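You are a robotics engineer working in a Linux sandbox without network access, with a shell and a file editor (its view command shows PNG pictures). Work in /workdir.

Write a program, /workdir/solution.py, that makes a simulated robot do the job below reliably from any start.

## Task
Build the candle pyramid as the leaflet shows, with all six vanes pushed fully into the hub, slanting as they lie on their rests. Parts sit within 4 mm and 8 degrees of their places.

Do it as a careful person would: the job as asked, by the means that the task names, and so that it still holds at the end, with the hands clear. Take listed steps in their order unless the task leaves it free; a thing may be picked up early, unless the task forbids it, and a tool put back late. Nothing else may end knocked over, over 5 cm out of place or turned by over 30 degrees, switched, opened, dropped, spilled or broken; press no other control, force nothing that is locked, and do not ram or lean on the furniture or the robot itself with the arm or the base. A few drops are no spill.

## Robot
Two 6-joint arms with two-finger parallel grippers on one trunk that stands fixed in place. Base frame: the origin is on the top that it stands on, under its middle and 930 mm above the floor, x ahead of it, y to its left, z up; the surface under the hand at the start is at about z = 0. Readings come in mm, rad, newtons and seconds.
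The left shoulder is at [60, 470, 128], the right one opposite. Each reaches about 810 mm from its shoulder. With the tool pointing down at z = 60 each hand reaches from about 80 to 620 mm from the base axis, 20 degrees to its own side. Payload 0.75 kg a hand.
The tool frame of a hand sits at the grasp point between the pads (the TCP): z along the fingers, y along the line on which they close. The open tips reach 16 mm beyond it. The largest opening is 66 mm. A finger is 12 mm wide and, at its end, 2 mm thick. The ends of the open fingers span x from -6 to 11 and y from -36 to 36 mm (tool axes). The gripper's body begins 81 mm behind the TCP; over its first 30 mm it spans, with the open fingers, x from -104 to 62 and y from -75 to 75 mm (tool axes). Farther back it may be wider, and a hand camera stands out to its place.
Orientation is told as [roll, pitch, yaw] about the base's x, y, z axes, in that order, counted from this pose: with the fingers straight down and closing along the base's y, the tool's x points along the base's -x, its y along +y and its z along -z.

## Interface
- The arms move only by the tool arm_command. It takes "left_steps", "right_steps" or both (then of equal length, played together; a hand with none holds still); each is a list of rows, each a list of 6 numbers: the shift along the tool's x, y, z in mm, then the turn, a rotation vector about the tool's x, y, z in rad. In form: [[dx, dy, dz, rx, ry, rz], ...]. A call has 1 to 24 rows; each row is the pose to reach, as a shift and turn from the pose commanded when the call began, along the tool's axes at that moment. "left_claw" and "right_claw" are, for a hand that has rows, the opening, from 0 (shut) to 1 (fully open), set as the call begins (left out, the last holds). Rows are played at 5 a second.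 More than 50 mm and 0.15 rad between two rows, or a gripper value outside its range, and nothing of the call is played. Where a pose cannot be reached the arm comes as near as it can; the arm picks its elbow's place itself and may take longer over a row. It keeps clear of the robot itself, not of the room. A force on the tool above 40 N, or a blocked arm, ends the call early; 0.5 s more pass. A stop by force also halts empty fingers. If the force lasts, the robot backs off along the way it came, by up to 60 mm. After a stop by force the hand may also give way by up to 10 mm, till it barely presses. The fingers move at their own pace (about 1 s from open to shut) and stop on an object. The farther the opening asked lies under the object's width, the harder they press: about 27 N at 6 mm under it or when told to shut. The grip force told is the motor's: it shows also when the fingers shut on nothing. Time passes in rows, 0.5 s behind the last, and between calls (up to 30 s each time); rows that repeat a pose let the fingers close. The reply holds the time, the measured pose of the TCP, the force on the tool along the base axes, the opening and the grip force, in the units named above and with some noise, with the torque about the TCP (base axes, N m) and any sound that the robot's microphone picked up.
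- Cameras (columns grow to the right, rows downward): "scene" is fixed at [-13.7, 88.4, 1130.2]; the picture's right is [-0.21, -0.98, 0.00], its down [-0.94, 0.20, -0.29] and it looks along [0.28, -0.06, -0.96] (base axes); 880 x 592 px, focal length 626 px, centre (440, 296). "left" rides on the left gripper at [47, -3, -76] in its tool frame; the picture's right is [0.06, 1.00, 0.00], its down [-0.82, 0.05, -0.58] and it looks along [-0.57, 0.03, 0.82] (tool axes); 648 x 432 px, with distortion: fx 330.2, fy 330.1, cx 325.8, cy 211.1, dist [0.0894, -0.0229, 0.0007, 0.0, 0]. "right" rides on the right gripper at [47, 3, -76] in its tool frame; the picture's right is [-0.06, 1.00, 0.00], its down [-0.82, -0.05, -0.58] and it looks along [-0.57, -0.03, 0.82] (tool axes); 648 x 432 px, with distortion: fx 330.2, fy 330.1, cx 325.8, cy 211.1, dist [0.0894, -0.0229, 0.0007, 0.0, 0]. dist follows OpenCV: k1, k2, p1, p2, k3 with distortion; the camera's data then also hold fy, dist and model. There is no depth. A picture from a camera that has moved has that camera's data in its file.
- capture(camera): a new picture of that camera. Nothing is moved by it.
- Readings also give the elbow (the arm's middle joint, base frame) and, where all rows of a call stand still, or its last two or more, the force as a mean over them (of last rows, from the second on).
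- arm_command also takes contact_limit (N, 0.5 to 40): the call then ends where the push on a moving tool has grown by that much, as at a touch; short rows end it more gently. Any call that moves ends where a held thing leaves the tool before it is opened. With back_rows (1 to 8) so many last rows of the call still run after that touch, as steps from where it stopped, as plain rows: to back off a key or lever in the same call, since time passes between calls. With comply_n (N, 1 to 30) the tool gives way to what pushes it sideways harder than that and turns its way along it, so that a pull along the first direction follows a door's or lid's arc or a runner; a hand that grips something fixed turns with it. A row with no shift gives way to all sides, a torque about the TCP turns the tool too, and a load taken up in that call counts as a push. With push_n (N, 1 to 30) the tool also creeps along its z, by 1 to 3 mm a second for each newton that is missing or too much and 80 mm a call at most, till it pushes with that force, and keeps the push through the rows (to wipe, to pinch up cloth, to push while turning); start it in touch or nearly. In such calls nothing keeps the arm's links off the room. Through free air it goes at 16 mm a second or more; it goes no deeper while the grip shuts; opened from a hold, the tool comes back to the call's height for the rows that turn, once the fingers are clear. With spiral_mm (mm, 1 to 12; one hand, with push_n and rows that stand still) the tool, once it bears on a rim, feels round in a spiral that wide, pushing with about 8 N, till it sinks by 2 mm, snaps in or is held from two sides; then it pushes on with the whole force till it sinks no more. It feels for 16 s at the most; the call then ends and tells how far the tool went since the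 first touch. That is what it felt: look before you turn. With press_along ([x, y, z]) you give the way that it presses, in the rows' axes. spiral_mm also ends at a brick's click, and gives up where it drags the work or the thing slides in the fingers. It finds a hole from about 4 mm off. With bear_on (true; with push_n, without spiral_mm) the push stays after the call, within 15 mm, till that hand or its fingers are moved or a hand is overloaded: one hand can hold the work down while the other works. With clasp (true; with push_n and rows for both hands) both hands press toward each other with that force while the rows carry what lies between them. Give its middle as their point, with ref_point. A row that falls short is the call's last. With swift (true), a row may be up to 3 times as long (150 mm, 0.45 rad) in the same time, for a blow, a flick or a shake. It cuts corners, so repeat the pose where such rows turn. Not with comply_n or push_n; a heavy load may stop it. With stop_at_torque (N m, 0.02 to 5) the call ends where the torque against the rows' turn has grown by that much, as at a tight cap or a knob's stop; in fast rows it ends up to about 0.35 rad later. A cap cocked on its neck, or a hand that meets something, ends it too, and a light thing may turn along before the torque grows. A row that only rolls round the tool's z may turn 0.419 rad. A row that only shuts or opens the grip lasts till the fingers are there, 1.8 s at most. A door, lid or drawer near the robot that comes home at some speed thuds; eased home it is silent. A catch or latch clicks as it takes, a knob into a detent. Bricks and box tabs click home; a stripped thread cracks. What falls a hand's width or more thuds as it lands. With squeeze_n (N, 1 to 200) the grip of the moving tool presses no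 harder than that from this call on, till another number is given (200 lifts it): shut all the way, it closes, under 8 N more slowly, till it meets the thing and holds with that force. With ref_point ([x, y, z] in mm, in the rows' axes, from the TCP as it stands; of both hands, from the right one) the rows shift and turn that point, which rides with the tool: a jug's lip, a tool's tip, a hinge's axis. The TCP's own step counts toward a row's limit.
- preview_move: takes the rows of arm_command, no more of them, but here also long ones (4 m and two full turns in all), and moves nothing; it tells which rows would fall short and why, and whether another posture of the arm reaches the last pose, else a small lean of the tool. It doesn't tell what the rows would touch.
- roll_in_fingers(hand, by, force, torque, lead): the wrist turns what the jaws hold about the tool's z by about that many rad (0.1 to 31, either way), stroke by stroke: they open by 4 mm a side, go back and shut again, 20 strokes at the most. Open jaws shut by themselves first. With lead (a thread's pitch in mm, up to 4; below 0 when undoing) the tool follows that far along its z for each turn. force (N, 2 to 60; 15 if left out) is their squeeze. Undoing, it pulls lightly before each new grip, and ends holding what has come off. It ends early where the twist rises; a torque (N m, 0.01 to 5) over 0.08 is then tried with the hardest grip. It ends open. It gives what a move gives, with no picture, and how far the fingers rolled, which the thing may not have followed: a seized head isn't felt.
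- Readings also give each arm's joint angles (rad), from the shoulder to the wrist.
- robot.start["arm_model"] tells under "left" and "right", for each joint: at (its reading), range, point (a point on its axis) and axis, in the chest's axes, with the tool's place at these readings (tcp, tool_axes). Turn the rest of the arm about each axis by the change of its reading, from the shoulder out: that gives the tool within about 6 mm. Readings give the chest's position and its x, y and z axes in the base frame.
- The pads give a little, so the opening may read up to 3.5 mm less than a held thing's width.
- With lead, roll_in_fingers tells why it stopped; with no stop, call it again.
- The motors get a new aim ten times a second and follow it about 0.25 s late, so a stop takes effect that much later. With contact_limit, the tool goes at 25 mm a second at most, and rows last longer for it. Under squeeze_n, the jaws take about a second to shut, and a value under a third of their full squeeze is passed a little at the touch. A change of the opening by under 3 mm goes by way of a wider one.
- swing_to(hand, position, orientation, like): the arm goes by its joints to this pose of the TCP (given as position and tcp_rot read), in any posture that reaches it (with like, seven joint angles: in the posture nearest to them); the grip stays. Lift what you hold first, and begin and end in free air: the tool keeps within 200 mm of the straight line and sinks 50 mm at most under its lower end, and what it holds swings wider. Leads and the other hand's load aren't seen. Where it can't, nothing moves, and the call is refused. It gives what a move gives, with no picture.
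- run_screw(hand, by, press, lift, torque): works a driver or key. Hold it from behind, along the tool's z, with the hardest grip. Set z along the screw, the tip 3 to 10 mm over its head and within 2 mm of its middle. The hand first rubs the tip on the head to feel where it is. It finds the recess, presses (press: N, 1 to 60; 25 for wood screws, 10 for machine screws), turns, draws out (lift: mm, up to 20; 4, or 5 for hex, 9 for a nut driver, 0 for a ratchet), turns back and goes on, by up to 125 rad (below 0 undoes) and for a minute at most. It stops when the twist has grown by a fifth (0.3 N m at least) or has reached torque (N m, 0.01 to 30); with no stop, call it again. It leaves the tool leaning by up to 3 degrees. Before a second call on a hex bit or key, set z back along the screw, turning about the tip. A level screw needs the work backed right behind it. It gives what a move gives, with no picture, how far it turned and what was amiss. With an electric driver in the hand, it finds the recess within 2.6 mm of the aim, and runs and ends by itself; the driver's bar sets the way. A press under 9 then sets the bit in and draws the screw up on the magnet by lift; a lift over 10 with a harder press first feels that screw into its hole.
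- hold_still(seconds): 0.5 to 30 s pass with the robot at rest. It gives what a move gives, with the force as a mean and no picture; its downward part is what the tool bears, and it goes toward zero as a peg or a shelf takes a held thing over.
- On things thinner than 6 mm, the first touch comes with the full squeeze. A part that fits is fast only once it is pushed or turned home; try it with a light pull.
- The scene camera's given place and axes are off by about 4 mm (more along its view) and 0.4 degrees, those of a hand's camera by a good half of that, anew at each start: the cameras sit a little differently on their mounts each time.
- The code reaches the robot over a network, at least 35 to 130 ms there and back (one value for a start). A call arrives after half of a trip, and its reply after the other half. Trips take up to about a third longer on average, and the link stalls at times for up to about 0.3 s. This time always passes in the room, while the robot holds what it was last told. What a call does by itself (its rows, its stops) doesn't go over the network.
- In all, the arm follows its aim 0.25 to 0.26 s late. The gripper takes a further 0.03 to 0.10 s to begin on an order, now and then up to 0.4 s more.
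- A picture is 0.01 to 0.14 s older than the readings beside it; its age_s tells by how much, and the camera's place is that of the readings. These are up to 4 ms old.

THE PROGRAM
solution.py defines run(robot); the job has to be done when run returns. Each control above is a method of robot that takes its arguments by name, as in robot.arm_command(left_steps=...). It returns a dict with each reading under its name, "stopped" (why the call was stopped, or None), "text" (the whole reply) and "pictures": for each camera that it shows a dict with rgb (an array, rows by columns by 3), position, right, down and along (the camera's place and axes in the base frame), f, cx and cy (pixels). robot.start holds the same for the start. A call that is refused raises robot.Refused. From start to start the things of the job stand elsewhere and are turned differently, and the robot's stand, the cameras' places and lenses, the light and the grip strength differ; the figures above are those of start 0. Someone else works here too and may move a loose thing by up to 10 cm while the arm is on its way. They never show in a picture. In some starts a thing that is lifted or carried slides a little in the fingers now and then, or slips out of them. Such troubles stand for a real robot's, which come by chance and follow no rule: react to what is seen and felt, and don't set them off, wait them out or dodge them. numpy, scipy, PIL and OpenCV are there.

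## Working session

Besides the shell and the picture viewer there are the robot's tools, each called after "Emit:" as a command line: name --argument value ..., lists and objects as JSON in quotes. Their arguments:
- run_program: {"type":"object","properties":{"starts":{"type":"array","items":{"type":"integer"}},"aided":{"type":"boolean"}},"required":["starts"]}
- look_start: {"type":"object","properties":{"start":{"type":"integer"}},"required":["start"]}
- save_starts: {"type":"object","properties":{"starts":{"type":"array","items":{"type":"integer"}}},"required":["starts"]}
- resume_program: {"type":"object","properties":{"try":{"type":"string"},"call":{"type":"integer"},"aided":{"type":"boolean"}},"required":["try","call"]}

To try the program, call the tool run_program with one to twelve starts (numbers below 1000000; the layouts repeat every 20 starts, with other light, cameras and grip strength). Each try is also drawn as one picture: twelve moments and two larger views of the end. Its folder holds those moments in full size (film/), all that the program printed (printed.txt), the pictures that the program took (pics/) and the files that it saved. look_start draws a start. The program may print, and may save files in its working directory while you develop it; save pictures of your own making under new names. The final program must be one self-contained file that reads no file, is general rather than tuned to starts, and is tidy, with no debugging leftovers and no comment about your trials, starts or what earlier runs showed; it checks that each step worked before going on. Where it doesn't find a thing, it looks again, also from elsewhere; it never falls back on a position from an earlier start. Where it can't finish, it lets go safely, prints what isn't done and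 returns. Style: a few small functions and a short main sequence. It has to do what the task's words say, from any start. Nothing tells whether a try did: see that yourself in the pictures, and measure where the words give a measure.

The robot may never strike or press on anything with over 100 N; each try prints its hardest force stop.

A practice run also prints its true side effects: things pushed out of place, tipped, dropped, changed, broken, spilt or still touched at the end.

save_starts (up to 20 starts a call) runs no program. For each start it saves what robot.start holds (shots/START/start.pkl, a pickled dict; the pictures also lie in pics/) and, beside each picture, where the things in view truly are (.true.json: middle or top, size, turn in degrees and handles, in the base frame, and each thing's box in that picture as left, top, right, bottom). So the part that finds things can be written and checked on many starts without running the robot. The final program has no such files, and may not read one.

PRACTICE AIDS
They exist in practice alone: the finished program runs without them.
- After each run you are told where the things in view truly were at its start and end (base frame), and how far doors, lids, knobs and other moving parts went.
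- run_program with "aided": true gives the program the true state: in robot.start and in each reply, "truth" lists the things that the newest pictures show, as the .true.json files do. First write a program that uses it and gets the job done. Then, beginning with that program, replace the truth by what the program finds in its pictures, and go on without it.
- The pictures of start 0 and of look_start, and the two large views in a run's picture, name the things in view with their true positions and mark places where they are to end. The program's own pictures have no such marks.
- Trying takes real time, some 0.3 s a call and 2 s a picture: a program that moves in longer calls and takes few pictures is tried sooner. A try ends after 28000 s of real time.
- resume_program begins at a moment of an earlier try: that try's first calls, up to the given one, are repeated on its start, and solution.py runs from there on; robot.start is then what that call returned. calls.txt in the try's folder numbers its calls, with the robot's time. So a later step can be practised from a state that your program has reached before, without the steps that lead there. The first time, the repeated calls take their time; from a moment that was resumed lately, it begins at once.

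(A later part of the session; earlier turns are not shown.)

```bash
cd /workdir; cat src/c_model.py src/d_fit.py
```

```text
# ---------------------------------------------------------------- the kit (origin: the table under the base's middle)

MAT_TOP, BASE_TOP, BEARING_TOP = 12.0, 32.0, 36.0
MAT_X, MAT_Y = (-150, 215), (-375, 375)
PILLAR_LENGTH, PILLAR_PEG = 132.0, 11.0
SHAFT_LENGTH, DISC_TOP = 157.0, 23.4
SINGER_PEG, CROSS_THICKNESS = 9.0, 12.0
HUB_FLAT, SOCKET_HEIGHT, SOCKET_DEPTH, VANE_LENGTH = 22.0, 11.0, 13.8, 110.0
SHAFT_FOOT, PILLAR_FOOT, CROSS_FOOT, HUB_FOOT = 24.4, 21.0, 142.0, 166.0
PILLAR_HOLES = [85 * level(rad(a)) for a in (-45, 45, -135, 135)]
SINGER_HOLES = [38 * level(rad(a)) + DISC_TOP * Z for a in (0, 120, 240)]
PILLAR_RACK = [pose([x, 345, 15]) for x in (-90, -30, 30, 90)]
VANE_RESTS = [pose([x, y, 30], rot(-np.pi / 2 * Z)) for y in (-130, -262) for x in (40, -30, -100)]
CROSS_REST = pose([112, 215, MAT_TOP], rot(np.pi / 4 * Z))


def ground_level(x, y):
    return MAT_TOP * ((MAT_X[0] < x) & (x < MAT_X[1]) & (MAT_Y[0] < y) & (y < MAT_Y[1]))


def room_shape():
    """The table, and the space that the leaflet, the wall and the carton take up."""
    s = Shape().box('table', (-360, 480), (-900, 900), (-40, 0), edges=False)
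    s.block('unknown', [(x, y, z) for x, z in ((250, 0), (375, 290), (430, 290), (430, 0)) for y in (-275, 225)])
    s.box('unknown', (430, 500), (-900, 900), (0, 900), edges=False)
    return s.box('unknown', (-400, 430), (-900, -598), (0, 215), edges=False)


def lamp_shape():
    return Shape().box('unknown', (-270, 430), (262, 570), (535, 850), edges=False)


def mat_shape():
    s = Shape().box('mat', MAT_X, MAT_Y, (0, MAT_TOP - 1))
    s.box('mat', np.add(MAT_X, (1.5, -1.5)), np.add(MAT_Y, (1.5, -1.5)), (0, MAT_TOP), edges=False)
    return s.box('paper', (-146.2, -132), (-65.2, 65.2), (MAT_TOP, MAT_TOP + 0.1))


def racks_shape():
    s = Shape().box('pine', (-110, 110), (330, 360), (MAT_TOP, 26))
    s.box('pine', (-100, -40), (175, 235), (MAT_TOP, 28)).hole(-70, 205, 28, 3.2, 'knot')
    s.box('pine', (115, 145), (-270, -110), (MAT_TOP, 24))
    for y in (-130, -190, -250):
        s.hole(130, y, 24, 4.4, 'knot')
    for rest in VANE_RESTS:
        T = shifted(rest, -rest[2, 3] * Z)
        s.box('pine', (2.5, 12), (-8, 8), (MAT_TOP, 26), T)
        for ys in ((-8, -5), (5, 8)):
            s.box('pine', (2.5, 12), ys, (26, 28), T)
        s.box('pine', (85.5, 95), (-23, -19.2), (MAT_TOP, 23.3), T)
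        s.box('pine', (85.5, 95), (3.5, 11.9), (MAT_TOP, 33), T)
    return s


def base_shape():
    s = Shape().lathe('walnut', [(105, MAT_TOP), (105, BASE_TOP)])
    s.lathe('brass', [(16, BASE_TOP), (16, BEARING_TOP)]).hole(0, 0, BEARING_TOP, 3.1)
    for k, hole in enumerate(PILLAR_HOLES):
        ring = 88 * level(k * np.pi / 2)
        s.lathe('brass', [(10, BASE_TOP), (10, 41)], pose(ring)).hole(*ring[:2], 41, 6.8)
        s.hole(*hole[:2], BASE_TOP, 6.1)
    return s


def turntable_shape():
    s = Shape().lathe('green', [(56, 11.8), (56, DISC_TOP)]).lathe('steel', [(1, 0), (3, 3), (3, 11.8)])
    s.lathe('steel', [(3, DISC_TOP), (3, SHAFT_LENGTH - 2.2), (0.6, SHAFT_LENGTH)])
    for hole in SINGER_HOLES:
        s.hole(*hole, 4.2)
    return s


def singer_shape():
    s = Shape().lathe('pine', [(2.8, 0), (4, 1.2), (4, SINGER_PEG)])
    s.lathe('red', [(9.9, SINGER_PEG), (10, 27.2), (9.3, 33.2), (4.5, 41.4)])
    s.lathe('pine', [(4.5, 41.4), (6.4, 42.2), (7.2, 45.7), (6, 51)])
    return s.lathe('black', [(9.5, 51), (9.7, 52.2), (5.9, 52.2), (5.9, 59.9)])


def pillar_shape():
    half = [(4.2, 0), (6, 2), (6, PILLAR_PEG), (10, PILLAR_PEG), (10, 21), (7.2, 26.2), (10.2, 32), (10.2, 35),
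            (7.2, 41.1), (10, 44.9)]
    return Shape().lathe('pine', half + [(r, PILLAR_LENGTH - z) for r, z in half[::-1]])


def cross_shape():
    s = Shape()
    bar = [(100, 7), (94, 13), (-94, 13), (-100, 7), (-100, -7), (-94, -13), (94, -13), (100, -7)]
    for k in range(2):
        s.prism('walnut', bar, 0, CROSS_THICKNESS, turn(k * np.pi / 2 * Z))
    for k in range(4):
        s.hole(*85 * level(k * np.pi / 2)[:2], CROSS_THICKNESS, 6.3)
    s.hole(0, 0, CROSS_THICKNESS, 3.5)
    return s


def hub_shape():
    corners = [HUB_FLAT / np.cos(np.pi / 6) * level(rad(a))[:2] for a in range(30, 360, 60)]
    s = Shape().prism('red', corners, 0, 22).lathe('red', [(7.7, 22), (7.7, 37.3), (5, 40)])
    for k in range(6):
        s.box('socket', (SOCKET_HEIGHT - 4.1, SOCKET_HEIGHT + 4.1), (-4.3, 4.3), (HUB_FLAT - 0.02, HUB_FLAT + 0.02),
              turn(k * np.pi / 3 * Z) @ turn(-np.pi / 2 * Y))
    return s


def vane_shape():
    blade = [(36, -9), (98, -20), (VANE_LENGTH, -13), (VANE_LENGTH, 13), (98, 20), (36, 9)]
    return Shape().box('pine', (0, 42), (-4, 4), (-3.8, 3.8)).prism('pine', blade, -1.1, 1.1, turn(rad(30) * X))


def rotor_shape():
    """The space that the vanes sweep."""
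    return Shape().lathe('unknown', [(120, HUB_FOOT - 8), (120, HUB_FOOT + 24)])


# ---------------------------------------------------------------- the robot's body

def stand_shape():
    s = Shape().lathe('unknown', [(48, 0), (48, 100)])
    s.lathe('unknown', [(24, 100), (24, 500)], turn(-0.2 * Y))
    for y in (-470, 470):
        s.lathe('robot', [(105, 0), (105, 15), (65, 15), (65, 130)], pose([60, y, 0]))
    return s


def shoulders_shape():
    """The space round the shoulders that the robot keeps its hands out of."""
    return Shape().lathe('unknown', [(90, 70), (90, 170)], pose([60, -470, 0])).lathe(
        'unknown', [(90, 70), (90, 170)], pose([60, 470, 0]))


def finger_shape(side):
    """A finger, from its inner face; only the edges that show sharply are given."""
    c = np.array([(8.2, 0, 16), (-1.85, 0, 16), (8.2, 1.5, 16), (-1.85, 1.5, 16),
                  (22.5, 7, -55), (-27.3, 7, -55), (22.5, 32.6, -55), (-27.3, 32.6, -55)]) * [1, side, 1]
    s = Shape().block('robot', c)
    for a, b in ((0, 1), (1, 5), (2, 6)):
        s.line(c[a], c[b])
    s.corners = np.vstack([c[:4] + (c[4:] - c[:4]) * share for share in np.linspace(0, 1, 18)])
    s.lathe('robot', [(9.6, 7), (9.6, 30)], pose([15.5, 0, -47]) @ turn(-side * np.pi / 2 * X), edges=False)
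    return s.box('robot', (-27, 23), (7 * side, 30 * side), (-68, -55), edges=False)


def gripper_shape():
    s = Shape().box('robot', (-27, 22), (-75, 75), (-105, -68)).box('robot', (22, 62), (-13, 13), (-98, -66))
    s.box('robot', (-107, -55), (-27, 27), (-147, -99)).box('robot', (-55, 25), (-24, 24), (-150, -105))
    return s.box('robot', (-32, 34), (-31, 31), (-215, -150))


def link_shape():
    return Shape().box('robot', (-28, 28), (-32, 32), (-25, 325))


# ---------------------------------------------------------------- fitting shapes to pictures

def camera_pose(picture):
    u, _, vt = np.linalg.svd(np.column_stack([picture['right'], picture['down'], picture['along']]))
    return pose(picture['position'], u @ vt)


class View(Frame):
    """A picture, the pose of its camera and the bodies that may show in it."""

    def __init__(self, picture, T, parent=None, bodies=()):
        super().__init__(T, None, parent)
        self.bodies = list(bodies)
        self.rgb = np.asarray(picture['rgb'], 'f4')
        self.tint = tint(self.rgb)
        self.size = np.array(self.rgb.shape[1::-1])
        self.f = np.array([picture['f'], picture.get('fy', picture['f'])])
        self.centre = np.array([picture['cx'], picture['cy']]) - 0.5
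        self.dist = np.array(picture.get('dist', np.zeros(5)), float)

    def project(self, points):
        p = apply(inv(self.world()), points)
        xy = p[..., :2] / np.maximum(p[..., 2:], 1e-3)
        k1, k2, p1, p2, k3 = self.dist
        x, y = xy[..., 0], xy[..., 1]
        r2 = np.minimum(x * x + y * y, 2.0)
        skew = np.stack([2 * p1 * x * y + p2 * (r2 + 2 * x * x), p1 * (r2 + 2 * y * y) + 2 * p2 * x * y], -1)
        bent = xy * (1 + r2 * (k1 + r2 * (k2 + r2 * k3)))[..., None] + np.clip(skew, -0.01, 0.01)
        return bent * self.f + self.centre

    def rays(self, pixels):
        flat = ((np.reshape(pixels, (-1, 1, 2)) - self.centre) / self.f).astype(float)
        xy = cv2.undistortPoints(flat, np.eye(3), self.dist)[:, 0]
        return unit(np.c_[xy, np.ones(len(xy))]) @ self.world()[:3, :3].T

    def eye(self):
        return self.world()[:3, 3]

    def on_level(self, pixels, z):
        rays = self.rays(pixels)
        return self.eye() + rays * ((z - self.eye()[2]) / np.minimum(rays[:, 2:], -1e-3))

    def inside(self, pixels, margin=3):
        return np.all((pixels > margin) & (pixels < self.size - 1 - margin), -1)

    def freeze(self, moving):
        """Keep the camera and the moving bodies where they stand now."""
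        self.T, self.parent = self.world(), None
        self.bodies = [Frame(b.world(), b.shape) if b in moving else b for b in self.bodies]

    def expect(self, pixels, bodies=None):
        return cast(self.bodies if bodies is None else bodies, self.eye(), self.rays(pixels))

    def materials(self):
        """The likeliest material of each pixel, with the light's colour taken from the mat and the table."""
        grid = np.mgrid[8:self.size[0]:16, 8:self.size[1]:16].reshape(2, -1).T
        material = self.expect(grid)[1]
        ground = np.isin(material, [MATERIAL['mat'], MATERIAL['table']])
        light = np.median(np.vstack([self.rgb[grid[:, 1], grid[:, 0]][ground] / RGB[material[ground]], [1, 1, 1]]), 0)
        entries = [(MATERIAL[name], RGB[MATERIAL[name]] * dim + glare) for name, dims, glares in PALETTE
                   for dim in np.geomspace(*dims, 7) for glare in glares]
        palette = tint(np.minimum(np.array([rgb for _, rgb in entries]) * light, 255))
        seen = tint(cv2.GaussianBlur(self.rgb, (0, 0), 0.7))
        nearest = (seen @ (2 * palette.T) - np.sum(palette ** 2, 1)).argmax(2)
        return np.array([m for m, _ in entries])[nearest]


PALETTE = [('table', (0.4, 1.3), [0]), ('mat', (0.52, 1.35), [0]), ('walnut', (0.45, 1.25), [0]),
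           ('pine', (0.45, 1.2), [0]), ('brass', (0.4, 1.1), [0]), ('red', (0.35, 1.25), [0, 25]),
           ('black', (0.3, 1.4), [0]), ('green', (0.5, 1.1), [0, 35, 70]), ('paper', (0.7, 1.1), [0])]


def tint(rgb):
    """Colours in a space where brightness counts for less than hue."""
    log = np.log(rgb + 20).astype('f4')
    return log - 0.65 * log.mean(-1, keepdims=True)


def lookup(image, pixels):
    return cv2.remap(image, pixels[..., 0].astype('f4'), pixels[..., 1].astype('f4'), cv2.INTER_LINEAR,
                     borderMode=cv2.BORDER_REPLICATE)


def shade(material, normal):
    return RGB[material] * (0.68 + 0.32 * np.maximum(normal[:, 2:], -0.1))


class Edges:
    """The edge points that a view should show, with the change of colour across each."""

    def __init__(self, view, subjects, wanted=None, spacing=5.0):
        self.view, eye = view, view.eye()
        self.subjects = [b for b in view.bodies if b in subjects]
        rows = []
        for number, body in enumerate(self.subjects):
            e = body.shape.outline(apply(inv(body.world()), eye))
            T = body.world()
            p = apply(T, e[:, :3])
            a, b = view.project(p), view.project(p + 0.1 * e[:, 3:] @ T[:3, :3].T)
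            gap = np.linalg.norm(b - a, axis=1) * 10 * EDGE_STEP
            share = gap / (spacing * 0.4 if wanted and body in wanted else spacing)
            keep = view.inside(a) & (np.arange(len(e)) * 0.618034 % 1 < share)
            rows.append(np.c_[np.full(len(e), number), e[:, :3], p, a, unit(b - a)[:, ::-1] * [1, -1]][keep])
        rows = np.vstack(rows + [np.zeros((0, 11))])
        if len(rows):
            distance = np.linalg.norm(rows[:, 4:7] - eye, axis=1)
            rows = rows[cast(view.bodies, eye, unit(rows[:, 4:7] - eye))[0] > distance - 0.4]
        change = np.zeros((len(rows), 3))
        if len(rows):
            pixels = rows[:, 7:9] + np.array([-2.4, -0.7, 0.7, 2.4])[:, None, None] * rows[:, 9:11]
            _, material, normal, _ = cast(view.bodies, eye, view.rays(pixels))
            colour, material = tint(shade(material, normal)).reshape(4, -1, 3), material.reshape(4, -1)
            change = colour[2] - colour[1]
            size = np.linalg.norm(change, axis=1)
            clutter = np.linalg.norm(colour[1] - colour[0], axis=1) + np.linalg.norm(colour[3] - colour[2], axis=1)
            keep = (size > np.where(material[1] == material[2], 0.19, 0.13)) & (clutter < np.maximum(0.9 * size, 0.2))
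            rows, change = rows[keep], change[keep]
        self.owner, self.local, self.normal = rows[:, 0].astype(int), rows[:, 1:4], rows[:, 9:11]
        self.change = unit(change)

    def of(self, body):
        return self.owner == (self.subjects.index(body) if body in self.subjects else -1)

    def points(self):
        T = np.array([b.world() for b in self.subjects] + [np.eye(4)])[self.owner]
        return np.einsum('nij,nj->ni', T[:, :3, :3], self.local) + T[:, :3, 3]

    def motion(self, frames):
        """The points' pixels, and how these move with each frame's six freedoms."""
        p = self.points()
        pixels = self.view.project(p)
        slope = np.stack([self.view.project(p + 0.01 * d) - pixels for d in np.eye(3)], -1) * 100
        J = np.zeros((len(p), 2, 6 * len(frames)))
        for k, frame in enumerate(frames):
            rides = np.array([frame in b.chain() for b in self.subjects] + [False])[self.owner]
            sign = rides.astype(float) - (frame in self.view.chain())
            if sign.any():
                T = frame.world()
                along = slope @ T[:3, :3] * sign[:, None, None]
                J[:, :, 6 * k:6 * k + 6] = np.concatenate([along, np.cross(apply(inv(T), p)[:, None], along)], 2)
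        return pixels, J

    def search(self, reach):
        """Find each point's edge along its normal, to a part of a pixel."""
        pixels = self.view.project(self.points())
        self.found, self.weight = pixels, np.zeros(len(pixels))
        if not len(pixels):
            return
        s = np.arange(-2 * reach - 4, 2 * reach + 5) / 2
        line = pixels[:, None] + s[:, None] * self.normal[:, None]
        aside = self.normal[:, None, ::-1] * [1, -1]
        rgb = sum(lookup(self.view.rgb, line + k * aside) for k in (-0.8, 0, 0.8)) / 3
        jump = tint(rgb[:, 6:]) - tint(rgb[:, :-6])
        strength = np.einsum('nsk,nk->ns', jump, self.change)
        strength *= np.clip((abs(strength) / (np.linalg.norm(jump, axis=2) + 1e-6) - 0.2) / 0.5, 0, 1)
        s = s[3:-3]
        slope = np.linalg.norm(rgb[:, 5:-1] - rgb[:, 1:-5], axis=2)
        peak = (slope[:, 1:-1] >= slope[:, :-2]) & (slope[:, 1:-1] > slope[:, 2:])
        merit = peak * np.sqrt(np.maximum(strength[:, 1:-1], 0)) * (1 - 0.5 * (s[1:-1] / reach) ** 2)
        k, n = merit.argmax(1) + 1, np.arange(len(pixels))
        a, b, c = slope[n, k - 1], slope[n, k], slope[n, k + 1]
        shift = s[k] + 0.25 * np.clip((a - c) / np.minimum(a - 2 * b + c, -1e-6), -1, 1)
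        self.found = pixels + shift[:, None] * self.normal
        self.weight = np.clip((strength[n, k] - 0.035) / 0.09, 0, 1) * (merit.max(1) > 0)

    def misses(self):
        return np.sum((self.found - self.view.project(self.points())) * self.normal, 1)


def spread(shift, tilt, pivot=(0, 0, 0)):
    """The root of a pose's covariance, from mm and from degrees about a pivot."""
    root = np.diag(np.r_[np.broadcast_to(shift, 3), rad(np.broadcast_to(tilt, 3))] + 1e-6)
    root[:3, 3:] = np.cross(pivot, root[3:, 3:]).T
    return root


class Fit:
    """Moves the free frames, each within its spread, till the subjects' edges lie on those in the views."""

    def __init__(self, views, subjects, free):
        self.views, self.subjects, self.frames = views, subjects, list(free)
        self.prior = [f.T.copy() for f in self.frames]
        self.root = np.zeros((6 * len(free),) * 2)
        for k, f in enumerate(self.frames):
            self.root[6 * k:6 * k + 6, 6 * k:6 * k + 6] = free[f]
        self.x = np.zeros(len(self.root))

    def set(self, x):
        self.x = x
        for f, T, v in zip(self.frames, self.prior, (self.root @ x).reshape(-1, 6)):
            f.T = T @ step(v)

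    def sample(self, spacing=5.0):
        self.edges = [Edges(v, self.subjects, self.frames, spacing) for v in self.views]

    def sweep(self, width=2.5, budget=5000):
        """Try a grid over the freedoms that move the edges most; returns the grid's step in pixels."""
        self.sample(9.0)
        sets = [(e, *e.motion(self.frames)) for e in self.edges if len(e.owner)]
        if not sets:
            return 0
        A = np.vstack([J.reshape(-1, len(self.x)) for _, _, J in sets]) @ self.root
        size, modes = np.linalg.eigh(A.T @ A / (len(A) / 2))
        size, pitch = np.sqrt(np.maximum(size, 1e-12)), 2.0
        while np.prod(2 * np.floor(width * size / pitch) + 1) > budget:
            pitch *= 1.1
        ticks = [np.arange(-n, n + 1) * pitch / s for s, n in zip(size, np.floor(width * size / pitch))]
        grid = np.array(list(itertools.product(*ticks))) @ modes.T
        score, count = np.zeros(len(grid)), 0
        for e, pixels, J in sets:
            soft = cv2.GaussianBlur(e.view.tint, (0, 0), pitch * 0.5)
            slopes = np.dstack([np.gradient(soft, axis=1), np.gradient(soft, axis=0)]).reshape(-1, 6) * (pitch + 1)
            want = (e.normal[:, :, None] * e.change[:, None]).reshape(-1, 6).astype('f4')
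            for i in range(0, len(pixels), 1 + len(pixels) // 400):
                at = np.clip(pixels[i] + 0.5 + grid @ (J[i] @ self.root).T, 0, e.view.size - 1).astype(int)
                g = slopes[at[:, 1] * e.view.size[0] + at[:, 0]]
                power = np.sum(g * g, 1)
                score += np.maximum(g @ want[i], 0) ** 2 / (power + 0.004)
                count += 1
        self.set(self.x + grid[np.argmax(score / count - 0.004 * np.sum((grid + self.x) ** 2, 1))])
        return pitch

    def solve(self, softness):
        for _ in range(4):
            H, g = np.eye(len(self.x)), -self.x
            for e in self.edges:
                pixels, J = e.motion(self.frames)
                A = np.einsum('nk,nkj->nj', e.normal, J) @ self.root
                miss = np.sum((e.found - pixels) * e.normal, 1)
                w = e.weight / (1 + (miss / softness) ** 2) ** 2 / max(softness, 1.0) ** 2
                H, g = H + A.T @ (A * w[:, None]), g + A.T @ (w * miss)
            self.set(self.x + np.linalg.solve(H, g))
        self.covariance = self.root @ np.linalg.inv(H) @ self.root.T

    def refine(self, reaches=(8, 5, 3, 2)):
        self.x = np.linalg.solve(self.root, np.concatenate([offset(T, f.T) for T, f in zip(self.prior, self.frames)]))
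        for reach in reaches:
            self.sample()
            for _ in range(2):
                for e in self.edges:
                    e.search(reach)
                self.solve(reach * 0.5)
        return self

    def support(self, *bodies):
        """The share and the number of the bodies' edge points that the pictures bear out."""
        good = np.concatenate([((e.weight > 0.15) & (abs(e.misses()) < 1.1))[e.of(b)]
                               for e in self.edges for b in bodies])
        return good.sum() / max(len(good), 1), int(good.sum())

    def filled(self, body):
        """The share of the body's picture that has its colour."""
        matches = [[]]
        for view in self.views:
            corners = np.clip(view.project(apply(body.world(), body.shape.skin)), 0, view.size - 1).astype(int)
            (x0, y0), (x1, y1) = corners.min(0), corners.max(0) + 1
            pixels = np.mgrid[x0:x1:3, y0:y1:3].reshape(2, -1).T
            _, material, _, number = view.expect(pixels)
            own = np.array([b is body for b in view.bodies] + [False])[number]
            matches.append((view.materials[pixels[:, 1], pixels[:, 0]] == material)[own])
        return np.concatenate(matches).sum() / max(len(np.concatenate(matches)), 1)

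    def doubt(self, frame):
        k = 6 * self.frames.index(frame)
        return self.covariance[k:k + 6, k:k + 6]
```

```bash
cd /workdir; cat src/a_geom.py src/b_shape.py; cat dev/debug.py; cat dev/ev.sh
```

```text
import collections
import contextlib
import functools
import itertools

import cv2
import numpy as np
from scipy.sparse.csgraph import dijkstra
from scipy.spatial import ConvexHull
from scipy.spatial.transform import Rotation

rad, deg = np.radians, np.degrees
X, Y, Z = np.eye(3)


class Failed(Exception):
    """A step did not work; the message says what was seen or felt."""


# ---------------------------------------------------------------- poses (4 x 4, mm)

def unit(v):
    return v / np.maximum(np.linalg.norm(v, axis=-1, keepdims=True), 1e-12)


def norm(v):
    return float(np.linalg.norm(v))


def wrap(angle, period=2 * np.pi):
    return (angle + period / 2) % period - period / 2


def pose(p=(0, 0, 0), R=None):
    T = np.eye(4)
    T[:3, 3] = p
    if R is not None:
        T[:3, :3] = R
    return T


def rot(v):
    return cv2.Rodrigues(np.asarray(v, float))[0]


def turn(v):
    return pose(R=rot(v))


def inv(T):
    return pose(-T[:3, :3].T @ T[:3, 3], T[:3, :3].T)


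def apply(T, points):
    return np.asarray(points, float) @ T[:3, :3].T + T[:3, 3]


def step(v):
    """The pose for a shift and a rotation vector."""
    return pose(v[:3], rot(v[3:]))


def offset(A, B):
    """Shift and rotation vector that lead from A to B, along A's axes."""
    D = inv(A) @ B
    return np.r_[D[:3, 3], Rotation.from_matrix(D[:3, :3]).as_rotvec()]


def shifted(T, v):
    return pose(T[:3, 3] + v, T[:3, :3])


def rot_between(a, b):
    axis = np.cross(a, b)
    if norm(axis) < 1e-9 and a @ b < 0:
        return rot(np.pi * unit(np.cross(a, [0.6, 0.8, 0.01])))
    return rot(unit(axis) * np.arctan2(norm(axis), a @ b))


def angle_between(a, b):
    return deg(np.arctan2(norm(np.cross(a, b)), a @ b))


def heading(v):
    return np.arctan2(v[1], v[0])


def level(angle):
    return np.array([np.cos(angle), np.sin(angle), 0.0])


# ---------------------------------------------------------------- shapes

COLOURS = dict(table=(182, 160, 143), mat=(125, 133, 124), walnut=(122, 89, 73), pine=(240, 212, 162),
               brass=(190, 145, 62), red=(188, 46, 41), black=(45, 45, 48), green=(88, 148, 104),
               paper=(240, 238, 235), steel=(120, 120, 118), hole=(38, 26, 22), knot=(120, 95, 60),
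               socket=(95, 16, 18), robot=(48, 48, 50), unknown=(170, 165, 160))
MATERIAL = {name: i for i, name in enumerate(COLOURS)}
RGB = np.array(list(COLOURS.values()), float)
EDGE_STEP = 1.003
MAX_FACES = 12


class Shape:
    """Cone sections and convex blocks, with points along their edges."""

    def __init__(self):
        self.cones = np.zeros((0, 11))      # foot, axis, height, two radii, material, outlined
        self.planes = np.zeros((0, MAX_FACES, 4))
        self.balls = np.zeros((0, 5))       # ball round each block, material
        self.edges = np.zeros((0, 6))       # point, direction
        self.corners = np.zeros((0, 3))

    def line(self, a, b):
        a, b = np.array(a, float), np.array(b, float)
        n = max(int(norm(b - a) / EDGE_STEP), 1)
        points = a + np.outer((np.arange(n) + 0.5) / n, b - a)
        self.edges = np.vstack([self.edges, np.c_[points, np.tile(unit(b - a), (n, 1))]])

    def circle(self, T, r, z):
        n = max(int(2 * np.pi * r / EDGE_STEP), 16)
        a = np.arange(n) * 2 * np.pi / n
        points = apply(T, np.c_[r * np.cos(a), r * np.sin(a), np.full(n, z)])
        self.edges = np.vstack([self.edges, np.c_[points, np.c_[-np.sin(a), np.cos(a), 0 * a] @ T[:3, :3].T]])

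    def lathe(self, material, profile, T=np.eye(4), edges=True):
        """A turned piece from (radius, height) pairs that rise along T's z."""
        for (r0, z0), (r1, z1) in zip(profile, profile[1:]):
            if z1 > z0:
                row = [*apply(T, [0, 0, z0]), *T[:3, 2], z1 - z0, r0, r1, MATERIAL[material], edges]
                self.cones = np.vstack([self.cones, row])
        for r, z in profile if edges else ():
            self.circle(T, r, z)
        return self

    def hole(self, x, y, z, r, material='hole'):
        self.lathe(material, [(r, z - 0.02), (r, z + 0.02)], pose([x, y, 0]), edges=False)
        self.circle(pose([x, y, 0]), r, z + 0.02)

    def block(self, material, corners):
        corners = np.array(corners, float)
        faces = ConvexHull(corners).equations
        faces = faces[np.unique(faces.round(4) + 0.0, axis=0, return_index=True)[1]]
        middle = (corners.min(0) + corners.max(0)) / 2
        self.planes = np.vstack([self.planes, [np.resize(faces, (MAX_FACES, 4))]])
        radius = np.linalg.norm(corners - middle, axis=1).max()
        self.balls = np.vstack([self.balls, [*middle, radius, MATERIAL[material]]])
        self.corners = np.vstack([self.corners, corners])
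        return self

    def prism(self, material, outline, z0, z1, T=np.eye(4), edges=True):
        low, high = (apply(T, [(x, y, z) for x, y in outline]) for z in (z0, z1))
        for i in range(len(outline)) if edges else ():
            self.line(high[i - 1], high[i])
            if z1 - z0 > 0.5:
                self.line(low[i - 1], low[i])
                self.line(low[i], high[i])
        return self.block(material, np.vstack([low, high]))

    def box(self, material, xs, ys, zs, T=np.eye(4), edges=True):
        outline = [(xs[0], ys[0]), (xs[1], ys[0]), (xs[1], ys[1]), (xs[0], ys[1])]
        return self.prism(material, outline, *zs, T, edges)

    def outline(self, eye):
        """Edge points, with those where the turned pieces are seen to end from this eye."""
        c = self.cones[self.cones[:, 10] > 0]
        foot, axis, height, r0, r1 = c[:, :3], c[:, 3:6], c[:, 6], c[:, 7], c[:, 8]
        rise = np.sum((eye - foot) * axis, 1)
        out = eye - foot - rise[:, None] * axis
        cos = (r0 + (r1 - r0) / height * rise) / np.maximum(np.linalg.norm(out, axis=1), 1e-6)
        counts = np.where(abs(cos) < 0.98, np.maximum(height / EDGE_STEP, 1), 0).astype(int)
        i = np.repeat(np.arange(len(c)), counts)
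        s = ((np.arange(len(i)) - (np.cumsum(counts) - counts)[i] + 0.5) / counts[i])[:, None]
        parts = [self.edges]
        for side in (-1, 1):
            way = cos[i, None] * unit(out[i]) + side * np.sqrt(1 - cos[i, None] ** 2) * np.cross(axis[i], unit(out[i]))
            run = axis[i] * height[i, None] + way * (r1 - r0)[i, None]
            parts.append(np.c_[foot[i] + way * r0[i, None] + s * run, unit(run)])
        return np.vstack(parts)

    def skin(self):
        """Points spread over the shape's edges and flanks."""
        flanks = [self.outline(1e4 * eye)[len(self.edges):, :3] for eye in (X, Y)]
        return np.vstack([self.corners, np.vstack([self.edges[:, :3], *flanks])[::5]])

    def bounds(self):
        return self.skin.min(0) - 2, self.skin.max(0) + 2

    def gap(self, points, limit):
        """How far the nearest of the points lies outside the shape, up to the limit."""
        points = points[np.all((points > self.bounds[0] - limit) & (points < self.bounds[1] + limit), 1)]
        if len(points) and len(self.cones):
            c, d = self.cones, points[:, None] - self.cones[:, :3]
            h = np.einsum('nck,ck->nc', d, c[:, 3:6])
            radius = c[:, 7] + (c[:, 8] - c[:, 7]) * np.clip(h / c[:, 6], 0, 1)
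            out, past = np.sqrt(abs(np.sum(d * d, 2) - h * h)) - radius, abs(h - c[:, 6] / 2) - c[:, 6] / 2
            limit = min(limit, np.where(np.minimum(out, past) > 0, np.hypot(out, past), np.maximum(out, past)).min())
        if len(points) and len(self.planes):
            near = np.linalg.norm(self.balls[:, :3] - points.mean(0), axis=1) - self.balls[:, 3]
            planes = self.planes[near < limit + norm(np.ptp(points, axis=0))]
            limit = min(limit, (planes[..., :3] @ points.T + planes[..., 3:]).max(1).min(initial=limit))
        return limit


class Frame:
    """A pose, perhaps riding on another one, and the shape that it carries."""

    def __init__(self, T, shape=None, parent=None):
        self.T, self.shape, self.parent = T, shape, parent

    def world(self):
        return self.T if self.parent is None else self.parent.world() @ self.T

    def chain(self):
        return [self] + (self.parent.chain() if self.parent else [])


def clearance(these, those, limit=25.0):
    """The least gap between two groups of bodies, up to the limit."""
    placed = [[(b.shape, b.world()) for b in group] for group in (these, those)]
    balls = [np.array([[*apply(T, sum(s.bounds) / 2), norm(s.bounds[1] - s.bounds[0]) / 2] for s, T in group])
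             for group in placed]
    apart = np.linalg.norm(balls[0][:, None, :3] - balls[1][:, :3], axis=2) - balls[0][:, 3:] - balls[1][:, 3]
    for i, j in zip(*np.nonzero(apart < limit)):
        (a, A), (b, B) = placed[0][i], placed[1][j]
        D = inv(B) @ A
        limit = a.gap(apply(inv(D), b.skin), b.gap(apply(D, a.skin), limit))
        if limit <= 0:
            break
    return limit


def pairs_near(rays, centres, radii):
    """The rays from the origin that pass through each ball."""
    along = rays.astype('f4') @ centres.T.astype('f4')
    need = np.sum(centres ** 2, 1) - radii ** 2 - 1
    return np.nonzero(along > np.where(need > 0, np.sqrt(abs(need)), -1e9).astype('f4'))


def hit_cones(rays, cones):
    i, j = pairs_near(rays, cones[:, :3] + cones[:, 3:6] * cones[:, 6:7] / 2,
                      np.hypot(cones[:, 6] / 2, cones[:, 7:9].max(1)))
    d, c = rays[i], cones[j]
    o, axis, height, r0, r1 = -c[:, :3], c[:, 3:6], c[:, 6], c[:, 7], c[:, 8]
    oz, dz, k = np.sum(o * axis, 1), np.sum(d * axis, 1) + 1e-12, (r1 - r0) / height
    o, d = o - oz[:, None] * axis, d - dz[:, None] * axis
    a, b = np.sum(d * d, 1) - (k * dz) ** 2 + 1e-12, np.sum(o * d, 1) - (r0 + k * oz) * k * dz
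    disc = b * b - a * (np.sum(o * o, 1) - (r0 + k * oz) ** 2)
    side = (-b - np.sqrt(abs(disc))) / a
    side[(disc < 0) | (abs(oz + side * dz - height / 2) > height / 2) | (side < 0)] = np.inf
    cap = (np.where(dz < 0, height, 0) - oz) / dz
    cap[(np.linalg.norm(o + cap[:, None] * d, axis=1) > np.where(dz < 0, r1, r0)) | (cap < 0)] = np.inf
    t = np.minimum(side, cap)
    flank = unit(unit(o + np.minimum(t, 1e5)[:, None] * d) - k[:, None] * axis)
    return i, j, t, np.where((cap < side)[:, None], -np.sign(dz)[:, None] * axis, flank)


def hit_blocks(rays, planes, balls):
    i, j = pairs_near(rays, balls[:, :3], balls[:, 3])
    slope = np.einsum('nfk,nk->nf', planes[j, :, :3], rays[i]) + 1e-12
    t = -planes[j, :, 3] / slope
    enter = np.where(slope < 0, t, -np.inf)
    face, near = enter.argmax(1), enter.max(1)
    near[(near > np.where(slope > 0, t, np.inf).min(1)) | (near < 0)] = np.inf
    return i, j, near, planes[j, face, :3]


def cast(bodies, eye, rays):
    """Distance, material, surface normal and body number of what each ray meets first."""
    cones, planes, balls = [], [], []
    for number, body in enumerate(bodies):
        T, s = shifted(body.world(), -eye), body.shape
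        c, b = s.cones, s.balls
        cones.append(np.c_[apply(T, c[:, :3]), c[:, 3:6] @ T[:3, :3].T, c[:, 6:10], np.full(len(c), number)])
        planes.append(s.planes @ inv(T))
        balls.append(np.c_[apply(T, b[:, :3]), b[:, 3:], np.full(len(b), number)])
    cones, planes, balls = np.vstack(cones), np.vstack(planes), np.vstack(balls)
    depth, normal = np.full(len(rays), 1e5), np.tile(Z, (len(rays), 1))
    labels = np.tile([MATERIAL['unknown'], -1], (len(rays), 1))
    for (i, j, t, n), solids in ((hit_cones(rays, cones), cones), (hit_blocks(rays, planes, balls), balls)):
        np.minimum.at(depth, i, t)
        first = t <= depth[i]
        normal[i[first]], labels[i[first]] = n[first], solids[j[first], -2:]
    return depth, labels[:, 0], normal, labels[:, 1]

# ---- development hooks
LOG=dict(follow=[],calls=[]); NLOOK=[0]; NCALL=[0]; NOW=[0.]
def fmt(T): return '%s tilt%.1f yaw%.1f'%(T[:3,3].round(1),angle_between(T[:3,2],Z),deg(heading(T[:3,0])))
def desc(T): return 'az%.0f lean%.0f %s'%(deg(heading(T[:3,2])),angle_between(T[:3,2],-Z),'up' if T[2,0]>0 else 'dn')
class Spy:
    def __init__(s,r): s.r=r; s.start=r.start; s.Refused=r.Refused
    def __getattr__(s,n):
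        def f(**k):
            NCALL[0]+=1
            r=getattr(s.r,n)(**k)
            if r.get('time'): NOW[0]=r['time']
            extra=[l for l in r['text'].split('\n') if l and not l.startswith(('time','left_','right_','chest','stops so far')) and 'joints allow a turn' not in l] if n!='capture' else []
            if r.get('stopped') or extra: print('  ! call',NCALL[0],n,r.get('stopped'),extra)
            return r
        return f
_look=look
def look(bench,arms,doubts=None,earlier=()):
    t=time.process_time(); before=[a.tool() for a in arms]; P0={p:p.T.copy() for p in doubts or {}}
    NLOOK[0]+=1; pickle.dump(dict(state=get_state(bench),call=NCALL[0],arms=[a.name for a in arms],doubts=[(bench.parts.index(p),r) for p,r in (doubts or {}).items()]),open('K%03d.pkl'%NLOOK[0],'wb'))
    fit=_look(bench,arms,doubts,earlier)
    s=' look%d c%d t%.0f'%(NLOOK[0],NCALL[0],NOW[0])
    for a,T in zip(arms,before):
        o=offset(T,a.tool()); s+=' %s %.1fmm %.2fd'%(a.name[0],norm(o[:3]),deg(norm(o[3:])))
    s+=' marks %.2f/%d'%fit.support(*bench.landmarks())
    for p,T in P0.items():
        o=offset(T,p.T); s+=' | %s %.2f/%d d%.1f,%.1f %s'%(p.kind.name,*fit.support(p),norm(o[:3]),deg(norm(o[3:])),fmt(p.world()))
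    print(s+' cpu%.1f'%(time.process_time()-t))
    ims=[draw(e) for e in fit.edges[:len(arms)]]
    cv2.imwrite('L%03d.jpg'%NLOOK[0],np.hstack(ims)[...,::-1],[1,90])
    return fit
_peek=peek; LAST=['']
def peek(bench,doubts):
    P0={p:p.world() for p in doubts}
    NLOOK[0]+=1; pickle.dump(dict(state=get_state(bench),call=NCALL[0],arms=['left','right'],doubts=[(bench.parts.index(p),r) for p,r in doubts.items()]),open('K%03d.pkl'%NLOOK[0],'wb'))
    fit=_peek(bench,doubts)
    LAST[0]=' peek%d c%d t%.0f'%(NLOOK[0],NCALL[0],NOW[0])+''.join(' | %s %.2f/%d d%.1f,%.1f'%(p.kind.name,*fit.support(p),norm(offset(T,p.world())[:3]),deg(norm(offset(T,p.world())[3:]))) for p,T in P0.items())
    cv2.imwrite('L%03d.jpg'%NLOOK[0],np.hstack([draw(e) for e in fit.edges])[...,::-1],[1,90])
    return fit
_dc=Insertion.depth_check
def _depth_check(self):
    sf=self.place.shortfall; got=[]
    self.place.shortfall=lambda k,p:(got.append((sf(k,p),offset(self.place.poses[k],p.world()))),got[-1][0])[1]
    r=_dc(self); del self.place.shortfall
    print(LAST[0],'=> short %.1f aside %.1f'%got[0][0][:2],'rot',deg(got[0][1][3:]).round(1),'' if r<99 else 'REJECTED'); return r
Insertion.depth_check=_depth_check
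_judge=judge
def judge(part,place):
    k=int(np.argmin([s[1]+.2*s[2] for s in [place.shortfall(k,part) for k in range(len(place.seats))]])); r=_judge(part,place)
    print(' judged',part.kind.name,r,'short %.1f aside %.1f turned %.1f'%place.shortfall(k,part)); return r
_ri=Insertion.run_in
def _run_in(self,d,*a):
    _ri(self,d,*a); print('   run_in',d,'miss',(self.part.world()[:3,3]-self.lead(d)[:3,3]).round(1),'aside',np.round(a,1))
Insertion.run_in=_run_in
_fh=find_holes
def find_holes(bench,views):
    y=deg(heading(bench.turntable.T[:3,0])); r=_fh(bench,views); y1=deg(heading(bench.turntable.T[:3,0]))
    if not r or abs(y1-y)>1: print('   holes',r,'%.1f -> %.1f'%(y,y1))
    return r
_follow=Arm.follow
def follow(self,path,*a,**k):
    q0=self.q; r=_follow(self,path,*a,**k)
    LOG['follow'].append((self.name,NOW[0],q0,np.array(path),self.aim,self.q,self.way.copy(),0,self.force,self.held.kind.name if self.held else None))
    return r
Arm.follow=follow
_bg=best_grasp; QUIET=[0]
def best_grasp(bench,part,place,arms):
    t=time.process_time(); c,arm,g=_bg(bench,part,place,arms)
    if not QUIET[0]: print(' grasp',part.kind.name,arm.name,fmt(part.world()),None if g is None else desc(part.world()@g),'cost %.1f cpu%.1f'%(c,time.process_time()-t))
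    return c,arm,g
_stg=staging
def staging(*a):
    QUIET[0]=1; t=time.process_time(); r=_stg(*a); QUIET[0]=0; print(' staging',r and len(r.seats),'cpu%.1f'%(time.process_time()-t)); return r
_grip=Arm.grip
def grip(self,w,**k):
    _grip(self,w,**k)
    if w==0: print('  gripped',self.width)
Arm.grip=grip
_id=identify
def identify(bench,views,part):
    t=time.process_time(); r=_id(bench,views,part); print(' identify',part.kind.name,r,fmt(part.T),'cpu%.1f'%(time.process_time()-t)); return r
def save_state(bench,tag):
    pickle.dump(get_state(bench),open('S%04d.pkl'%NCALL[0],'wb')); print('== state',tag,'call',NCALL[0],'t%.0f'%NOW[0])
def load_state(bench,f):
    set_state(bench,pickle.load(open(f,'rb'))); NCALL[0]=int(f[-8:-4])
_fp=fit_part
def fit_part(bench,part):
    save_state(bench,'before %s %d'%(part.kind.name,bench.parts.index(part))); return _fp(bench,part)
_ph=press_home; _tr=turn_rotor; _fr=find_rotor; _pa=put_aside
def press_home(bench,part):
    save_state(bench,'before press %d'%bench.parts.index(part)); return _ph(bench,part)
def turn_rotor(bench,part):
    save_state(bench,'before rotor %d'%bench.parts.index(part)); _tr(bench,part); print('swing left %.0f'%deg(turn_to_face(bench,part.world()[:3,0])-np.pi/3))
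def find_rotor(bench,views):
    y=heading(bench.hub.T[:3,0]); _fr(bench,views); print('swing found %.0f'%deg(wrap(heading(bench.hub.T[:3,0])-y)))
def put_aside(bench,arm): print('staging aside'); _pa(bench,arm)
_run=run
def run(robot):
    try:
        robot=Spy(robot)
        if not RESUME: return _run(robot)
        robot.start=dict(robot.start,pictures=pickle.load(open('/workdir/shots/0/start.pkl','rb'))['pictures'])
        if 'left_position' not in robot.start: robot.start.update({k:v for k,v in robot.hold_still(seconds=.5).items() if k!='pictures'})
        bench=Bench(robot); load_state(bench,'/workdir/runs/'+RESUME); resumed(bench)
    finally: pickle.dump(LOG,open('log.pkl','wb'))
def resumed(bench):
    try: build(bench)
    except Failed as e: print('Stopped:',e)
    finish(bench)
_route=route
def route(bench,arm,goal):
    t=time.process_time(); r=_route(bench,arm,goal); t=time.process_time()-t
    if t>1.5: print('  route cpu%.1f'%t)
    if r is None:
        print('no route',arm.name,deg(arm.q),deg(goal),[gap_at(bench,arm,q,20) for q in (arm.q,goal)])
    return r
#!/bin/sh
# ev.sh RUN : one line per part, with setbacks and notes
python3 - "$@" <<'P'
import sys,re
for run in sys.argv[1:]:
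    print('####',run); out=''; last=None
    for l in open(f'/workdir/runs/{run}/printed.txt'):
        l=l.strip(); m=re.match(r'== state before (\w+) (\d+) call (\d+) t(\d+)',l)
        if m: out+='\n%s%s c%s t%s:'%(m[1][:3],m[2],m[3],m[4])
        elif l.startswith('grasp'): w=l.split(); out+=' '+w[2][0]+('NONE' if 'None' in l else '/'.join(re.findall(r'az\S+|lean\S+| up | dn ',l)).replace(' ',''))
        elif l.startswith('gripped'): out+=' g'+l.split()[1]
        elif l.startswith('peek'): out+=' '+re.search(r'short (\S+)',l)[1]+('!' if 'REJ' in l else '')
        elif l.startswith('run_in -'): out+=' >'
        elif l.startswith('judged'): w=l.split(); out+='' if float(w[6])>30 else ' %s%s'%(w[2][0],w[4])
        elif l.startswith('!'): out+=' !'+re.sub(r"arm_command (None )?|call |out of reach, approached as far as the arm can: row \d+ |\(1 is at the shoulder\)",'',l[2:])[:75]
        elif l.startswith(('Setback','Stopped','Not in','The pyr','While','swing','staging','holes')): out+=' <'+l.replace('Setback: ','')[:50]+'>'
        elif l.startswith('identify') and 'False' in l: out+=' idF'
    seen=None
    for l in out.split('\n'):
        if l!=seen: print(l[:int(__import__('os').environ.get('W',420))])
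        seen=l
P
```

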